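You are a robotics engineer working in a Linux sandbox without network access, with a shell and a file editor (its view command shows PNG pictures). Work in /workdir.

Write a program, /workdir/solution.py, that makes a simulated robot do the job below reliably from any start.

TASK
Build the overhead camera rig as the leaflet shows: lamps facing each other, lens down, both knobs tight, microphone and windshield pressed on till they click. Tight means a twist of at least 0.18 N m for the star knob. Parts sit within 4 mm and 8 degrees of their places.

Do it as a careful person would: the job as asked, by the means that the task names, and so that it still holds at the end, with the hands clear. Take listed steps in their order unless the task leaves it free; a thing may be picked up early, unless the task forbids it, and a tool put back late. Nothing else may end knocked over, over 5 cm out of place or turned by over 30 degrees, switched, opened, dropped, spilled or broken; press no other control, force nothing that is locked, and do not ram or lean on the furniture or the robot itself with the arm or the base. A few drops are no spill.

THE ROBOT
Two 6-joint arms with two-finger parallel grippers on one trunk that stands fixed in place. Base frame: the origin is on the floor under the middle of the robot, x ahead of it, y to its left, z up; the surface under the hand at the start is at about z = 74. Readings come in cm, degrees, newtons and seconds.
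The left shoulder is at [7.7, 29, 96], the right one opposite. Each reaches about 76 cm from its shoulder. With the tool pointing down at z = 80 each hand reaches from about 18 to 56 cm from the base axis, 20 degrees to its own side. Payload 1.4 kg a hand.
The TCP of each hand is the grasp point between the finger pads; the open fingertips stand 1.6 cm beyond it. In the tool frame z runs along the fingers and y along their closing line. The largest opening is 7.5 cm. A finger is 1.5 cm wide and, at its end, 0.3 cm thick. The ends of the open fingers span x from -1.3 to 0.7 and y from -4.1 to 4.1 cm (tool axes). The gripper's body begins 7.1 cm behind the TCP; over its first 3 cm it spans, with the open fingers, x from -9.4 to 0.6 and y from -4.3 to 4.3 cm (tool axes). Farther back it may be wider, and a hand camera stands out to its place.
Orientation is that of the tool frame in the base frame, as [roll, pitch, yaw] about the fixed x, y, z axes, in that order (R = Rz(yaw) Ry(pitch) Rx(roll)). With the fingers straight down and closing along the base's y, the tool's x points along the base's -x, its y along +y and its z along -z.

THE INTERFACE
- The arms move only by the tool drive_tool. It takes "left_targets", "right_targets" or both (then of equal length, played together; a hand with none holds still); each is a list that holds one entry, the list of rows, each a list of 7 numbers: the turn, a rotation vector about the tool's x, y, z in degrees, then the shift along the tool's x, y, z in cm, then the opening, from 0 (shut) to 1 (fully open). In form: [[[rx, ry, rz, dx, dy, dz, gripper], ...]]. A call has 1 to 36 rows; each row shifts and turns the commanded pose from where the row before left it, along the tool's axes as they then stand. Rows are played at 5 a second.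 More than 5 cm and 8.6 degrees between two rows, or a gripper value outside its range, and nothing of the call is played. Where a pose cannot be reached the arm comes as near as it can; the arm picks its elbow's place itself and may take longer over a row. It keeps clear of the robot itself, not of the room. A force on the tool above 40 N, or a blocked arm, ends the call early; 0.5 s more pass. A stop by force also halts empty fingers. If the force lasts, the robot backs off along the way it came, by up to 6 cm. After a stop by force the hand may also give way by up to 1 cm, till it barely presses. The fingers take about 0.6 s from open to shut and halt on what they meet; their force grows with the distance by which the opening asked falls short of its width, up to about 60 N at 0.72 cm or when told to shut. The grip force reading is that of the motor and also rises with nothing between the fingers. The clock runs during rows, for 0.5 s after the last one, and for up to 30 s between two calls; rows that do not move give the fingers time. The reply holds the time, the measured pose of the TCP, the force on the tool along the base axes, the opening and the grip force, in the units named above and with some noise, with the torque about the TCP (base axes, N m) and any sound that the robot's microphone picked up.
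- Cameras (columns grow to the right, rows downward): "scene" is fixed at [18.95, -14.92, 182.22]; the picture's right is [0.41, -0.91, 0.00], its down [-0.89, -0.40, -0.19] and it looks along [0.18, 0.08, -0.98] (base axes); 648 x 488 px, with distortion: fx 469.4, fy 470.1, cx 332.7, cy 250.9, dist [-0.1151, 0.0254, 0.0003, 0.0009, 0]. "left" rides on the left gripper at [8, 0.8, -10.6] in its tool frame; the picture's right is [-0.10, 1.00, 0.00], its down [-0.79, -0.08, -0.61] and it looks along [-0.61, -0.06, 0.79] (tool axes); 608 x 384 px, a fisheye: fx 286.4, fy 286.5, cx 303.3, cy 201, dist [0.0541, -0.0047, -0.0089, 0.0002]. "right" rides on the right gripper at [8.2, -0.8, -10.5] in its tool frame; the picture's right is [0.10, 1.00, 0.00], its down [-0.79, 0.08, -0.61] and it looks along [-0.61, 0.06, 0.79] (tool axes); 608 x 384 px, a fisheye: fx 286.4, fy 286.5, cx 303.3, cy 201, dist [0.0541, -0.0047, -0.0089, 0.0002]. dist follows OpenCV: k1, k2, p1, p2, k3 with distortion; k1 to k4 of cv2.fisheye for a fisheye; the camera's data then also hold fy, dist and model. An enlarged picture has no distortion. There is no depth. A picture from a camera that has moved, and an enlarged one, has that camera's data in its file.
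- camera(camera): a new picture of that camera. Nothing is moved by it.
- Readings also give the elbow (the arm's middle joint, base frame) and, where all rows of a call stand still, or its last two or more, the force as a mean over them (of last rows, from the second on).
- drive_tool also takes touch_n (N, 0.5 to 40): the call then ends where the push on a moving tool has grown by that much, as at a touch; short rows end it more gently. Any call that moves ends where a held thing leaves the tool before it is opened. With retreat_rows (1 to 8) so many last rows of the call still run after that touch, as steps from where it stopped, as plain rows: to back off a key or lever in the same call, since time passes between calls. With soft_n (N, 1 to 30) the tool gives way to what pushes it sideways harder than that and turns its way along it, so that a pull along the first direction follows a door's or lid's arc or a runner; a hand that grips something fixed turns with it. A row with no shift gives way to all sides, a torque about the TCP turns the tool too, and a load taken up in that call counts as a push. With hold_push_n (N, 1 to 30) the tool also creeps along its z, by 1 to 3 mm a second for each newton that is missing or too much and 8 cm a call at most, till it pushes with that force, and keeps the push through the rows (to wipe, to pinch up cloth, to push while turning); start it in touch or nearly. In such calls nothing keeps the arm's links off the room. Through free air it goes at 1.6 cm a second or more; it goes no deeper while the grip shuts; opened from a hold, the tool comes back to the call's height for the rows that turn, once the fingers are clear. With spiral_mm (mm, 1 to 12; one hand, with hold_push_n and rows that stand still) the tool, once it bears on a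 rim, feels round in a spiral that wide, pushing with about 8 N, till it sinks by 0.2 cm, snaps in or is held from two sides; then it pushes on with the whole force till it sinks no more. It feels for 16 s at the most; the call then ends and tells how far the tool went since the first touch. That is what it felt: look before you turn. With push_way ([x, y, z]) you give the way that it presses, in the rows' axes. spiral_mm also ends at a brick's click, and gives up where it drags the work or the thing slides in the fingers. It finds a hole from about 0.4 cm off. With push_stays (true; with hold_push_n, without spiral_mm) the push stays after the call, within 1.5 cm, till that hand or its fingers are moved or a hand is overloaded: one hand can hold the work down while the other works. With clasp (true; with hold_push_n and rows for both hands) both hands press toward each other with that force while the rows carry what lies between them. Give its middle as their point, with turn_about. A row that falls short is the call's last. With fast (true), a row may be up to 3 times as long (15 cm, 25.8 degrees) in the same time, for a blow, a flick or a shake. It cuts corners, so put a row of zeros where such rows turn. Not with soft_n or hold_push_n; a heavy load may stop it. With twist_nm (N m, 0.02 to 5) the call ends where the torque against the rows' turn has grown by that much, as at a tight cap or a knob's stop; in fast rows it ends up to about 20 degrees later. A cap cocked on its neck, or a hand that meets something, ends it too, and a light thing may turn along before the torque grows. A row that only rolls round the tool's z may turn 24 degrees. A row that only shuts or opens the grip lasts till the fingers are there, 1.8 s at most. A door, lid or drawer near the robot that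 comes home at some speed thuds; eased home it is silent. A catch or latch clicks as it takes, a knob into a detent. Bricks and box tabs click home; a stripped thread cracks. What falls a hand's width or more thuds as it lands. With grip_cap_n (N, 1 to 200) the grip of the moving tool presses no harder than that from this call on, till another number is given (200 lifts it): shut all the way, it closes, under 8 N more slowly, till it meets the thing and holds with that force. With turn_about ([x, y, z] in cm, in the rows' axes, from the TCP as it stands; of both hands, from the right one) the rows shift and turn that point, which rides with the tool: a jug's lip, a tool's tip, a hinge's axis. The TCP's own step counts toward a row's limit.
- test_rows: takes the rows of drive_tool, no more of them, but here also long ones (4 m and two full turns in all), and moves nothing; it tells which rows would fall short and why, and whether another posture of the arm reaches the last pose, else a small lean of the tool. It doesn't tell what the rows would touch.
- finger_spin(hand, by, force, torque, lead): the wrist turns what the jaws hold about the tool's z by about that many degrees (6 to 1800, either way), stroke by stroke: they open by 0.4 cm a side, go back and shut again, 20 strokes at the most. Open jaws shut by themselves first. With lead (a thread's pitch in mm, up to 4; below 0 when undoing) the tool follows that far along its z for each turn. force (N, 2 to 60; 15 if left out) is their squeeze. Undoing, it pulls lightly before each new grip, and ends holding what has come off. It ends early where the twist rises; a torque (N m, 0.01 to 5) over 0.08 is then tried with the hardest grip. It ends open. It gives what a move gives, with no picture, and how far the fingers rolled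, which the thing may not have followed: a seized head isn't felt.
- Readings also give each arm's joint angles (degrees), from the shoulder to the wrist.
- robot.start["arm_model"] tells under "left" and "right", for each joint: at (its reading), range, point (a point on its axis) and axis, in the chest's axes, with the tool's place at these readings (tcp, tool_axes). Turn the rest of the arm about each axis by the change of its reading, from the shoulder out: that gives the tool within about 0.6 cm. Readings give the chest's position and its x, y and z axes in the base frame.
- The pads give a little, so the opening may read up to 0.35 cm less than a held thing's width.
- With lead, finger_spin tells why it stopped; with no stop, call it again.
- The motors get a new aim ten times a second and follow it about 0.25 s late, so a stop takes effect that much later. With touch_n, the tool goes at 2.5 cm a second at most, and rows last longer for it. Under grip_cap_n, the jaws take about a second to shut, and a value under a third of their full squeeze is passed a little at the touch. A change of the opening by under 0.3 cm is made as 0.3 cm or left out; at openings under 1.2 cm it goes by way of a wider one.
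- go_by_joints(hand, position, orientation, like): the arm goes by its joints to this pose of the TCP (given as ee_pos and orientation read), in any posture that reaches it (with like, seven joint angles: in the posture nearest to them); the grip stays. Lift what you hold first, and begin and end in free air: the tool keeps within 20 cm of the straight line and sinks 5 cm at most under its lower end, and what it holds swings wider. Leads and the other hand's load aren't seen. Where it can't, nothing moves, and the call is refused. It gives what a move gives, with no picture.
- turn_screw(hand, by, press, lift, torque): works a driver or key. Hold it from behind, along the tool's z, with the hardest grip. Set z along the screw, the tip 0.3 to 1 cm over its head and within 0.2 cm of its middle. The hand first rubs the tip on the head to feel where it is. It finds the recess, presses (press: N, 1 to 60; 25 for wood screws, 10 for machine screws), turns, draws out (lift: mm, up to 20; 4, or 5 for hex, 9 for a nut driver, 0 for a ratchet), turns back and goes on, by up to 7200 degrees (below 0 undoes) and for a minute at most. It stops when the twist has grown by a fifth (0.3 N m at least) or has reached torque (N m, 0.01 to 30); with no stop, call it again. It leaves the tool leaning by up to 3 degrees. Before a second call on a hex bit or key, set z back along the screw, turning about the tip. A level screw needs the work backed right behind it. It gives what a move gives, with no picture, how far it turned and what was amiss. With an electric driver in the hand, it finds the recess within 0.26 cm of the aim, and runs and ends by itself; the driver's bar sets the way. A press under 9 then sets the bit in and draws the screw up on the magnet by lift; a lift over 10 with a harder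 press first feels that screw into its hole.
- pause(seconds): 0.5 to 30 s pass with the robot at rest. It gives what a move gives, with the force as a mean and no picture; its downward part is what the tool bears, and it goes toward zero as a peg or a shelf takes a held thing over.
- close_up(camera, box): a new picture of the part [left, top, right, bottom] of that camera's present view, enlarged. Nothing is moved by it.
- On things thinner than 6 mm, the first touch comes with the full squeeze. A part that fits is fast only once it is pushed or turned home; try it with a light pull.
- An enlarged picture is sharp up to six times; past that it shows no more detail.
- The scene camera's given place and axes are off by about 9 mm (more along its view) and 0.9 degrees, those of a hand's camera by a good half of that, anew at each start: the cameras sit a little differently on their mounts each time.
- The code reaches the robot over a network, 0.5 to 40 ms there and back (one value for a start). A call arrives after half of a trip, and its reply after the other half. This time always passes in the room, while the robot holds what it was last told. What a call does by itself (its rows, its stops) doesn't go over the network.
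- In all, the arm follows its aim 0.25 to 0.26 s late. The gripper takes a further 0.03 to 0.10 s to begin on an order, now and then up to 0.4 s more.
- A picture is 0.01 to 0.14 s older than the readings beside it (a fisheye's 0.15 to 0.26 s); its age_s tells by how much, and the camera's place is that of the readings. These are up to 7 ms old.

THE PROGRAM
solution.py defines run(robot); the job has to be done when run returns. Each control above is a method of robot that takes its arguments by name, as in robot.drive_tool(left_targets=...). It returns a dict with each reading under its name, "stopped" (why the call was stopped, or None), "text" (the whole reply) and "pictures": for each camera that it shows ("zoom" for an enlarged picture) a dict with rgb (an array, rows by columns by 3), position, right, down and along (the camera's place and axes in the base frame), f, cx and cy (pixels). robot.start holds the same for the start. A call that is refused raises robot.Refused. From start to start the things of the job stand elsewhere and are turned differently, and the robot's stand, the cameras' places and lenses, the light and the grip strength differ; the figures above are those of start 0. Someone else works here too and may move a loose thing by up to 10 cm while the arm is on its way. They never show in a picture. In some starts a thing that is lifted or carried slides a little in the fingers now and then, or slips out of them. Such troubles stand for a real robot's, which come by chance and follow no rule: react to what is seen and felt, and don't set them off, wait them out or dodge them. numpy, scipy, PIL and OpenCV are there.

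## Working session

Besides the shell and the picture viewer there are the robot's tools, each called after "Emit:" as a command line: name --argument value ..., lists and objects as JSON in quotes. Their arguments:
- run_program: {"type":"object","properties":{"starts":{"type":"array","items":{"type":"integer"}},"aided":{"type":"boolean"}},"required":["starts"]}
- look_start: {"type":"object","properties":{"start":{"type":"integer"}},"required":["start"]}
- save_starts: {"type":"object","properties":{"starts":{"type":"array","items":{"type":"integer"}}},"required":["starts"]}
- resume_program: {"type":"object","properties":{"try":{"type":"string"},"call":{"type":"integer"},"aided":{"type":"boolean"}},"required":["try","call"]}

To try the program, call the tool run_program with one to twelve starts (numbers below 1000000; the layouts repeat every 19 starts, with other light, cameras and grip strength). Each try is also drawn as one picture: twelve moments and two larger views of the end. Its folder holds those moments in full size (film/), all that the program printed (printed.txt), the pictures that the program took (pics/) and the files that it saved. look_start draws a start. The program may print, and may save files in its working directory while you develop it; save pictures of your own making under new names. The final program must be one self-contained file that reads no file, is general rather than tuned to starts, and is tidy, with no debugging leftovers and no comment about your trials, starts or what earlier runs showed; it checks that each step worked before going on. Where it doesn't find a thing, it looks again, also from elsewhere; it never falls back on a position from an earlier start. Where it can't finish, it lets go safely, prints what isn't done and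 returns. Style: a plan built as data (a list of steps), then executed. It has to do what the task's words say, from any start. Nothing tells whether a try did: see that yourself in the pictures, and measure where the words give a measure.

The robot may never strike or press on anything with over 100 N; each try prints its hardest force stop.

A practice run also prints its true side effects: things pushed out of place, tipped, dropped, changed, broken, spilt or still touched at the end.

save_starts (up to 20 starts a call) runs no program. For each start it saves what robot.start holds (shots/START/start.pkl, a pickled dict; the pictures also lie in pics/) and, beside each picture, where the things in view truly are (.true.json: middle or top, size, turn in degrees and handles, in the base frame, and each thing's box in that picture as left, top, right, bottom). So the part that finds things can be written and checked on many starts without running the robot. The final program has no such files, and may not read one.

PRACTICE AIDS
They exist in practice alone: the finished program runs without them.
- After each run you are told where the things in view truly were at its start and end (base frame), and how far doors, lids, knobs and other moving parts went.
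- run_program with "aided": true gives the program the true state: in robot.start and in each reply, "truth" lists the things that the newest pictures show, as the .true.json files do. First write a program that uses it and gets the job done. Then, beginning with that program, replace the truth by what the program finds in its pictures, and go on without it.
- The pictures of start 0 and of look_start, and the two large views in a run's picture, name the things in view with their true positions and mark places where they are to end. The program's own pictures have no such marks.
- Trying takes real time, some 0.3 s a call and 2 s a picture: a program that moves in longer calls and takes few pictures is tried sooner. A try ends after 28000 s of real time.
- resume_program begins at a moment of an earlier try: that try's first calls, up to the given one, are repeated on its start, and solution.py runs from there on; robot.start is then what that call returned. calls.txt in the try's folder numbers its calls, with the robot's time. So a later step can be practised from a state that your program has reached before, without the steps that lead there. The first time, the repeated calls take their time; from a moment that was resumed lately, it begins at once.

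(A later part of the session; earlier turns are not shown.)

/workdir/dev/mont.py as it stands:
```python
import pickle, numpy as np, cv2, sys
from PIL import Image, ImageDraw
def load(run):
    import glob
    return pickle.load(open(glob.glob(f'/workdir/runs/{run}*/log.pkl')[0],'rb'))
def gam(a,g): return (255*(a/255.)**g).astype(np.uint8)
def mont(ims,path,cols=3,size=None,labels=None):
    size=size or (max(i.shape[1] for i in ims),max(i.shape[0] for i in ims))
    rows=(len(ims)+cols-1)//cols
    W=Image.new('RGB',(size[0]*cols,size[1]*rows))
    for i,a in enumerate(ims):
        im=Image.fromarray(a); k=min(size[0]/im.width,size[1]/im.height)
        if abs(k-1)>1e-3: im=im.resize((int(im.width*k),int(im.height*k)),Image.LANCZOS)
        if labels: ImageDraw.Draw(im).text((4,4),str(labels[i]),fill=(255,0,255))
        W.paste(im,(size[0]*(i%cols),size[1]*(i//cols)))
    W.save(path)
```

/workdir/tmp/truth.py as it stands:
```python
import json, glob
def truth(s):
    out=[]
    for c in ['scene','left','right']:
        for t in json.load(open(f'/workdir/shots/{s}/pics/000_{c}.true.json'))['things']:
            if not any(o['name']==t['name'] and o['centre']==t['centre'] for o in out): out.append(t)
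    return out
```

View /workdir/tmp/a.png

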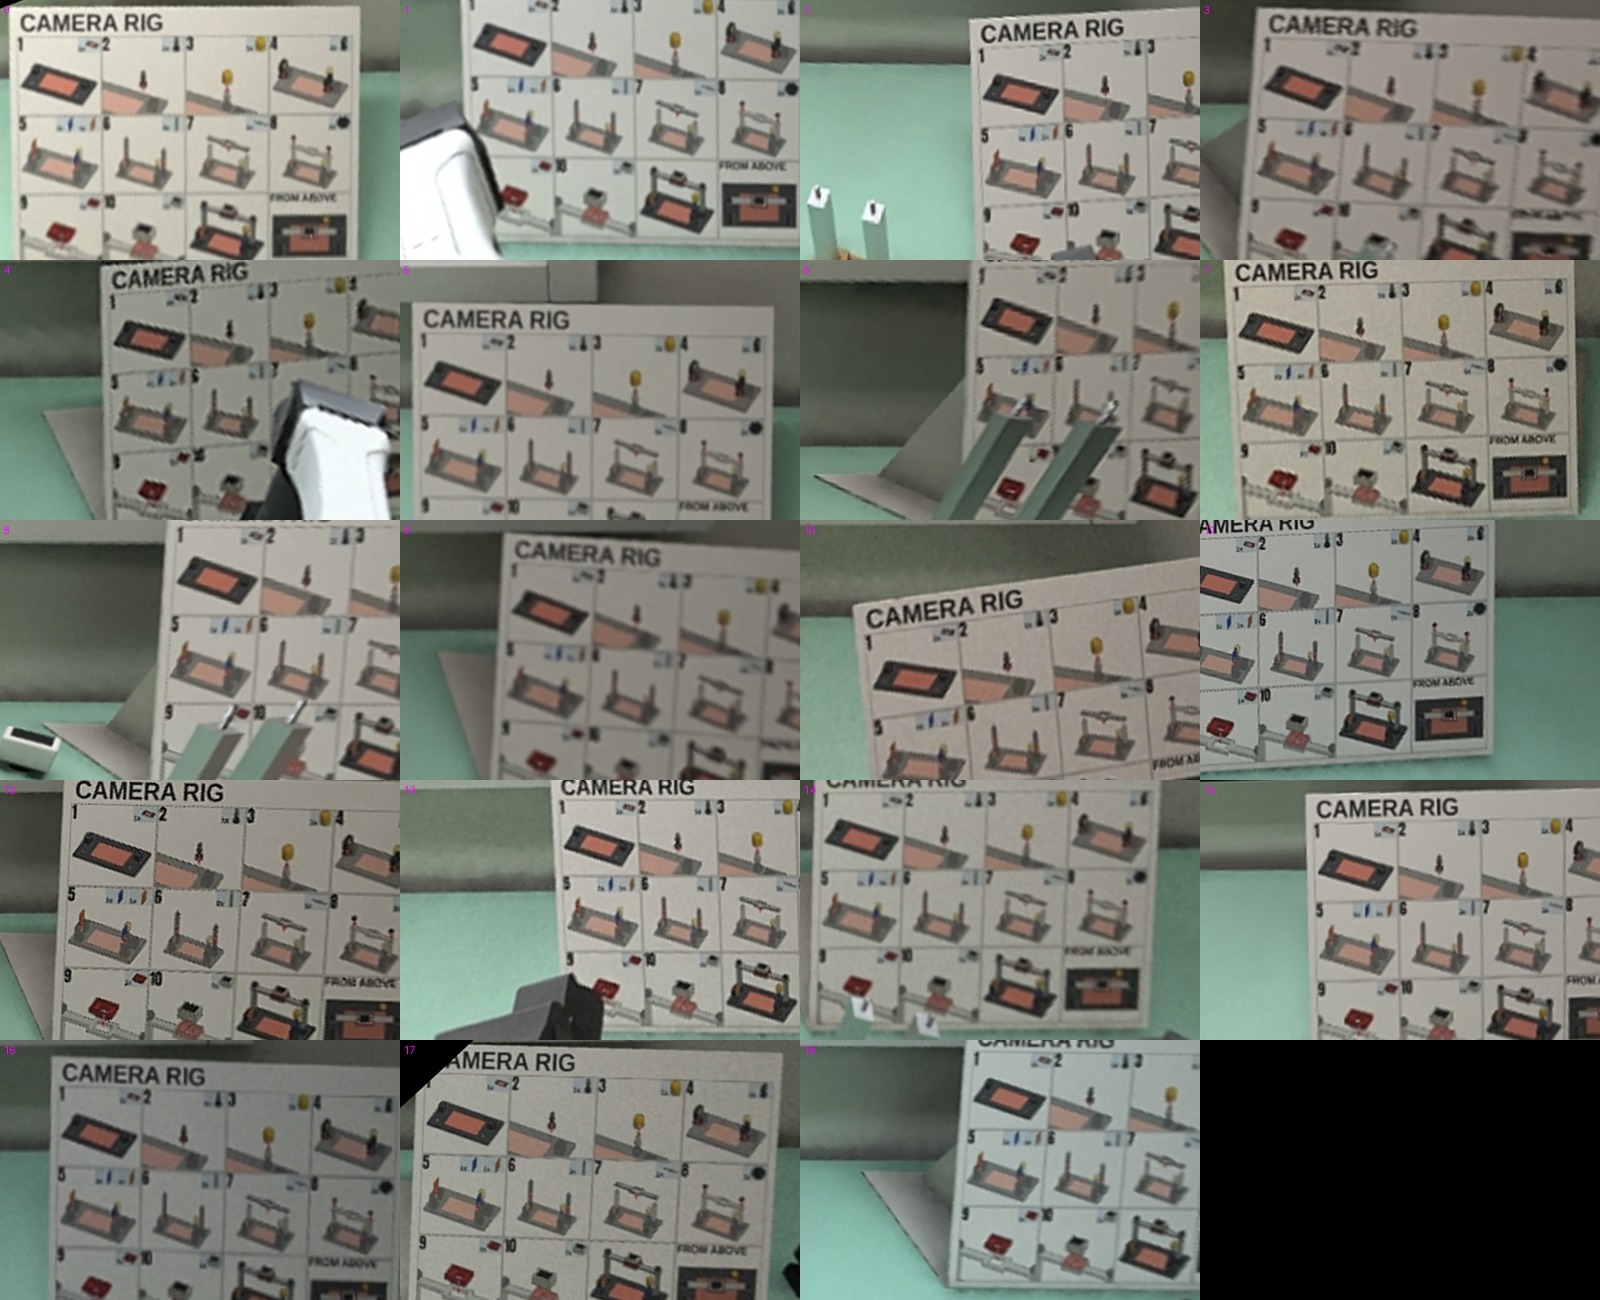

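```bash
cd /workdir; cat tmp/fitarm.py; cat dev/exp2.py; cat dev/all0.py; python - <<'E'
import sys; sys.path.insert(0,'tmp')
from truth import truth
for s in (5,11,16):
    print(s,[ (t['name'],t['centre'],t['yaw']) for t in truth(s)])
import json
print(json.load(open('shots/5/pics/000_scene.true.json')).keys())
E
```

```text
exec(open('/workdir/dev/all0.py').read())
from scipy.optimize import least_squares
L=load('005'); C=pickle.load(open('tmp/c5.pkl','rb'))
def chain(h,q):
    s=SIDE[h]; out=[]
    T=pose([6,30*s,96]); out.append((T[:3,3],-s*T[:3,2])); T=T@rz(-s*q[0])@pose([2,0,0])
    out.append((T[:3,3],T[:3,1])); T=T@ry(q[1]); c1=apply(T,[0,0,13]); T=T@pose([0,0,26.4])
    out.append((T[:3,3],T[:3,1])); T=T@ry(q[2]-90); c2=apply(T,[12,0,5.4]); T=T@pose([24.5,0,6])
    out.append((T[:3,3],T[:3,1])); T=T@ry(q[3]); c3=apply(T,[5,0,5]); T=T@pose([7.4,0,0])
    out.append((T[:3,3],s*T[:3,2])); T=T@rz(s*(q[4]-90)); c4=apply(T,[2,0,0])
    out.append((T[:3,3],-s*T[:3,0])); T=T@rx(-s*q[5]); c5=apply(T,[8.5,0,-.3])
    ms=[1.47,.98,.47,.4,.75]; cs=[c1,c2,c3,c4,c5]
    tau=[sum(np.cross(c-p,[0,0,-9.81*m])@a for c,m in list(zip(cs,ms))[max(j-1,0):])/100 for j,(p,a) in enumerate(out)]
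    return np.array(tau)
for h in SIDE:
    I=[i for i in C if L[i]['cam']==h]
    Q=np.array([ik(h,tool(L[i]['r'],h)) for i in I]); Qp=np.array([ik(h,tool(L[i-1]['r'],h)) for i in I]); Cs=[C[i] for i in I]
    M0=inv(tool(L[I[0]]['r'],h))@campose(L[I[0]]['pic'])
    TAU=np.array([chain(h,q) for q in Q]); DIR=np.sign(Q-Qp)
    print(h,'tau',TAU.mean(0),TAU.std(0))
    def run(use):
        def res(x,pr=True):
            out=[]
            for q,t,dr,c in zip(Q,TAU,DIR,Cs):
                qq=q+x[:6]+use[0]*x[18:24]*t+use[1]*x[24:30]*np.tanh(t/.05)+use[2]*x[30:36]*dr+use[3]*x[36:42]*(q-Q.mean(0))/50+use[4]*(x[42:48]*np.sin(np.radians(q))+x[48:54]*np.cos(np.radians(q)))
                T=pose([6,30*SIDE[h],96])@step(x[12:18])@pose([-6,-30*SIDE[h],-96])@fk(h,qq)@M0@step(x[6:12])
                out.append(delta(T,c)*[1,1,1,.4,.4,.4])
            out=np.array(out)
            return np.r_[out.ravel(),x*.02] if pr else out/[1,1,1,.4,.4,.4]
        r=least_squares(res,np.zeros(54),loss='soft_l1',f_scale=.1); e=res(r.x,False)
        print(use,'med',np.median(np.abs(e),0)*1.48,'max',np.abs(e).max(0)); return r.x
    for use in [(0,0,0,0,0),(1,0,0,0,0),(1,1,0,0,0),(1,1,1,0,0),(1,1,1,1,0),(1,1,1,0,1)]:
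        x=run(use)
        if sum(use)>=3 or sum(use)==1: print(x.reshape(-1,6)[[0,1,2]+[3+k for k in range(4) if use[k]]+([7,8] if use[4] else [])])
def run(robot):
    b=Bot(robot); tr=robot.start['truth']
    park={h:best_pose(h,[22,48*SIDE[h],100]) for h in SIDE}
    b.jmove('right',park['right'])
    b.jmove('left',best_pose('left',[35,30,99]))
    for yaw in [-26,64,-116]:
        for g in ([1,0] if yaw!=64 else [1]):
            T=pose([36,40,96])@rz(yaw+26+(0))@DOWN
            T=pose([36,40,96])@rz({-26:27,64:117,-116:-63}[yaw])@DOWN
            b.jmove('left',T); b.setgrip('left',g)
            b.zoom('scene',cube(apply(T,[-3,0,-6]),6),'grip')
            if g==1: b.zoom('scene',cube(apply(T,[-3,0,-12]),11),'grip')
    b.setgrip('left',1)
    b.jmove('left',best_pose('left',[35,10,102],pitches=[-10]))
    b.shot('scene','all')
    for t in tr:
        if 'candle' in t['name'] or 'block' in t['name']: continue
        r=max(t['size'])/2
        b.zoom('scene',cube(t['centre'],r*.7)*[1,1,0.5]+[0,0,t['centre'][2]/2],t['name'])
        if 'post' in t['name']: b.zoom('scene',cube(np.add(t['centre'],[0,0,7]),1),'post top')
    base=[t for t in tr if t['name']=='rig base'][0]['centre']
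    for d in [(0,-12,-1),(0,12,-1),(5,-7,-1),(-5,-12,-1)]:
        b.zoom('scene',cube(np.add(base,d),3),'base detail')
    b.jmove('left',park['left'])
    rng=np.random.default_rng(1)
    for h in ['right','left']:
        n=0
        while n<30:
            p=np.array(base)+[rng.uniform(-22,4),rng.uniform(-25,12) if h=='right' else rng.uniform(-14,8),0]; p[2]=rng.uniform(86,102) if h=='right' else rng.uniform(93,104)
            a=np.degrees(np.arctan2(p[1]-30*SIDE[h],p[0]-6))
            T=pose(p)@rz(a)@ry(rng.uniform(-45,15))@rx(rng.uniform(-25,25))@rz(rng.uniform(-100,100))@DOWN
            if margin(h,T)<4: continue
            X=apply(inv(T@b.mount[h]),np.array(base)); 
            if X[2]<0 or abs(X[0]/X[2])>.6 or not -.5<X[1]/X[2]<-.05: continue
            if apply(T,[[-9.4,4,-7],[-9.4,-4,-7],[10,0,-10]])[:,2].min()<(86 if h=='right' else 95): continue
            b.jmove(h,T); n+=1
            b.r=robot.pause(seconds=.5)
            b.zoom(h,apply(pose(base),[[i,j,0] for i in(-8,8) for j in(-15,15)]),'calib',pad=10)
        b.jmove(h,best_pose(h,[30,5*SIDE[h],102],pitches=[-10]))
        for g in [1,.6,.3,0]:
            b.setgrip(h,g); b.r=robot.pause(seconds=.5); b.shot(h,'fingers'); b.zoom(h,apply(b.T(h),[[0,g*4+1,1],[0,-g*4-1,1],[0,0,-2]]),'fingers')
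        b.setgrip(h,1)
        b.jmove(h,park[h])
    b.save()
exec(open('/workdir/dev/base0.py').read()); exec(open('/workdir/dev/vis0.py').read()); exec(open('/workdir/dev/mont.py').read())
5 [('square post', [45.6, 36.6, 83.0], -72.0), ('video lamp', [35.3, 37.8, 78.0], 88.0), ('orange filter', [49.1, -26.3, 77.5], -119.0), ('square post', [47.6, 30.4, 83.0], -72.0), ('video lamp', [47.6, -34.4, 78.0], -146.0), ('blue filter', [52.3, -20.6, 77.5], -119.0), ('cross bar', [25.9, -7.6, 74.5], -86.0), ('camera cradle', [27.4, -34.0, 75.2], 123.0), ('little camera', [32.3, 27.7, 75.9], -84.0), ('star knob', [32.7, 51.6, 75.0], -44.0), ('star knob', [54.8, -7.2, 75.0], 73.0), ('microphone', [60.7, -1.6, 75.1], -88.0), ('windshield', [54.3, -13.2, 75.5], -10.0), ('post block', [46.6, 33.5, 75.4], -72.0), ('filter block', [50.8, -23.5, 75.1], -119.0), ('white candle', [48.0, 60.8, 78.7], -90.0)]
11 [('square post', [64.3, 27.3, 83.0], -106.0), ('video lamp', [40.1, 20.2, 78.0], -154.0), ('orange filter', [53.7, -41.0, 77.5], -102.0), ('square post', [62.5, 21.0, 83.0], -106.0), ('video lamp', [37.3, -20.6, 78.0], -36.0), ('blue filter', [55.1, -34.5, 77.5], -102.0), ('cross bar', [33.7, -0.2, 74.5], -92.0), ('camera cradle', [45.8, -37.7, 75.2], -91.0), ('little camera', [34.9, 36.9, 75.9], 61.0), ('star knob', [31.5, 22.5, 75.0], 133.0), ('star knob', [66.0, 8.0, 75.0], 143.0), ('microphone', [63.5, -28.0, 75.1], -155.0), ('windshield', [44.1, -28.5, 75.5], 125.0), ('filter block', [54.6, -37.8, 75.1], -102.0), ('cork candle holder', [40.0, 66.5, 75.4], -90.0), ('cork candle holder', [48.0, 66.5, 75.4], -90.0)]
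16 [('square post', [59.2, 27.8, 83.0], -98.0), ('video lamp', [50.0, 15.5, 78.0], -85.0), ('orange filter', [54.9, -36.4, 77.5], -113.0), ('square post', [58.4, 21.3, 83.0], -98.0), ('video lamp', [51.7, -49.3, 78.0], -143.0), ('blue filter', [57.5, -30.4, 77.5], -113.0), ('cross bar', [30.7, -6.6, 74.5], 90.0), ('camera cradle', [37.8, -30.4, 75.2], -28.0), ('little camera', [51.0, 35.5, 75.9], 148.0), ('star knob', [60.2, -8.2, 75.0], -133.0), ('star knob', [41.9, 18.2, 75.0], 12.0), ('microphone', [38.2, -42.4, 75.1], -152.0), ('windshield', [39.3, -51.1, 75.5], -148.0), ('white candle', [53.0, 50.8, 78.7], -90.0), ('cork candle holder', [35.0, 66.5, 75.4], -90.0), ('red candle', [53.0, 54.4, 78.7], -90.0)]
dict_keys(['time_s', 'things'])
```

```bash
cd /workdir; cat > tmp/v.py <<'E'
exec(open('dev/all0.py').read())
L=load('005')
print([(i,l['tag'],l['cam']) for i,l in enumerate(L)][:16])
ims=[l['pic']['rgb'] for l in L[:6]]
mont(ims,'tmp/a.png',cols=3)
E
python tmp/v.py
```

```text
[(0, 'grip', 'scene'), (1, 'grip', 'scene'), (2, 'grip', 'scene'), (3, 'grip', 'scene'), (4, 'grip', 'scene'), (5, 'grip', 'scene'), (6, 'grip', 'scene'), (7, 'grip', 'scene'), (8, 'all', 'scene'), (9, 'square post', 'scene'), (10, 'post top', 'scene'), (11, 'video lamp', 'scene'), (12, 'orange filter', 'scene'), (13, 'square post', 'scene'), (14, 'post top', 'scene'), (15, 'video lamp', 'scene')]
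```

View /workdir/tmp/a.png

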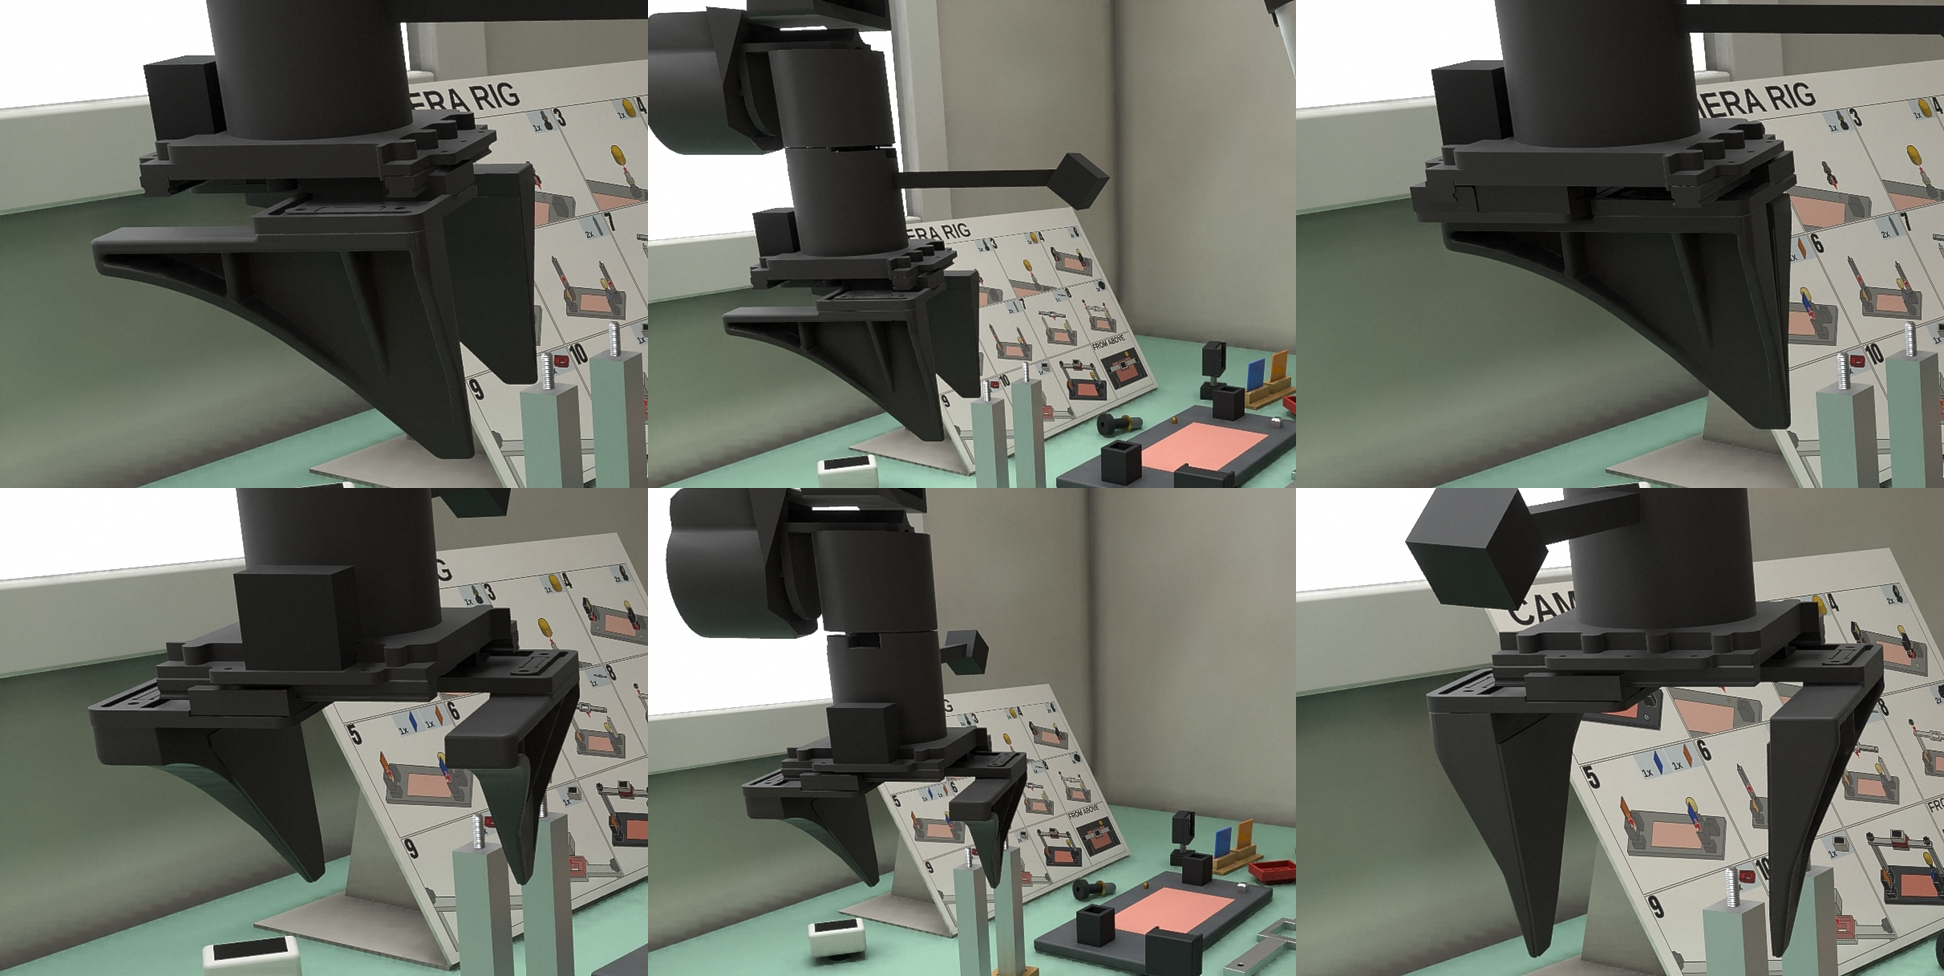

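```bash
cd /workdir; cat tmp/reach.py | head -30; cat > tmp/v2.py <<'E'
exec(open('dev/all0.py').read())
ims=[pickle.load(open(f'shots/{s}/start.pkl','rb'))['pictures'][c]['rgb'] for s in (5,11,16) for c in ('left','right')]
mont(ims,'tmp/b.png',cols=2)
E
python tmp/v2.py
```

```text
exec(open('/workdir/dev/base0.py').read())
def rng(l):
    out=[];
    for a in l:
        if out and a-out[-1][1]<=5: out[-1][1]=a
        else: out.append([a,a])
    return ' '.join(f'{a}..{b}' for a,b in out) or '-'
for bx,by in [(41.5,-11),(41.5,4),(46.5,-1),(46.5,-6),(46.5,-11),(46.5,-21),(51.5,-6),(56.5,-11)]:
    print('base',bx,by)
    for h in SIDE:
        s=[]
        for roll in [0,5,10,15]:
            for yaw in [90,-90]:
                ok=[t for t in range(-60,41,5) if all(margin(h,pose([bx+1.94,by,z])@ry(-roll)@rz(yaw)@ry(t)@DOWN)>2 for z in(92,94.5))]
                if ok: s.append(f'roll{roll} yaw{yaw}: {rng(ok)}')
            if s: break
        print('   bar',h,s)
    for y in(13,-13):
        for h in SIDE:
            p=np.array([bx+1.94,by+y,93.5]); a=np.degrees(np.arctan2(p[1]-30*SIDE[h],p[0]-6))
            r={t:len([w for w in range(-120,121,5) if margin(h,pose(p)@rz(a+w)@ry(-t)@DOWN)>2])*5 for t in(0,15,30,45,55)}
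            if max(r.values())>60: print('   knob',y,h,r)
```

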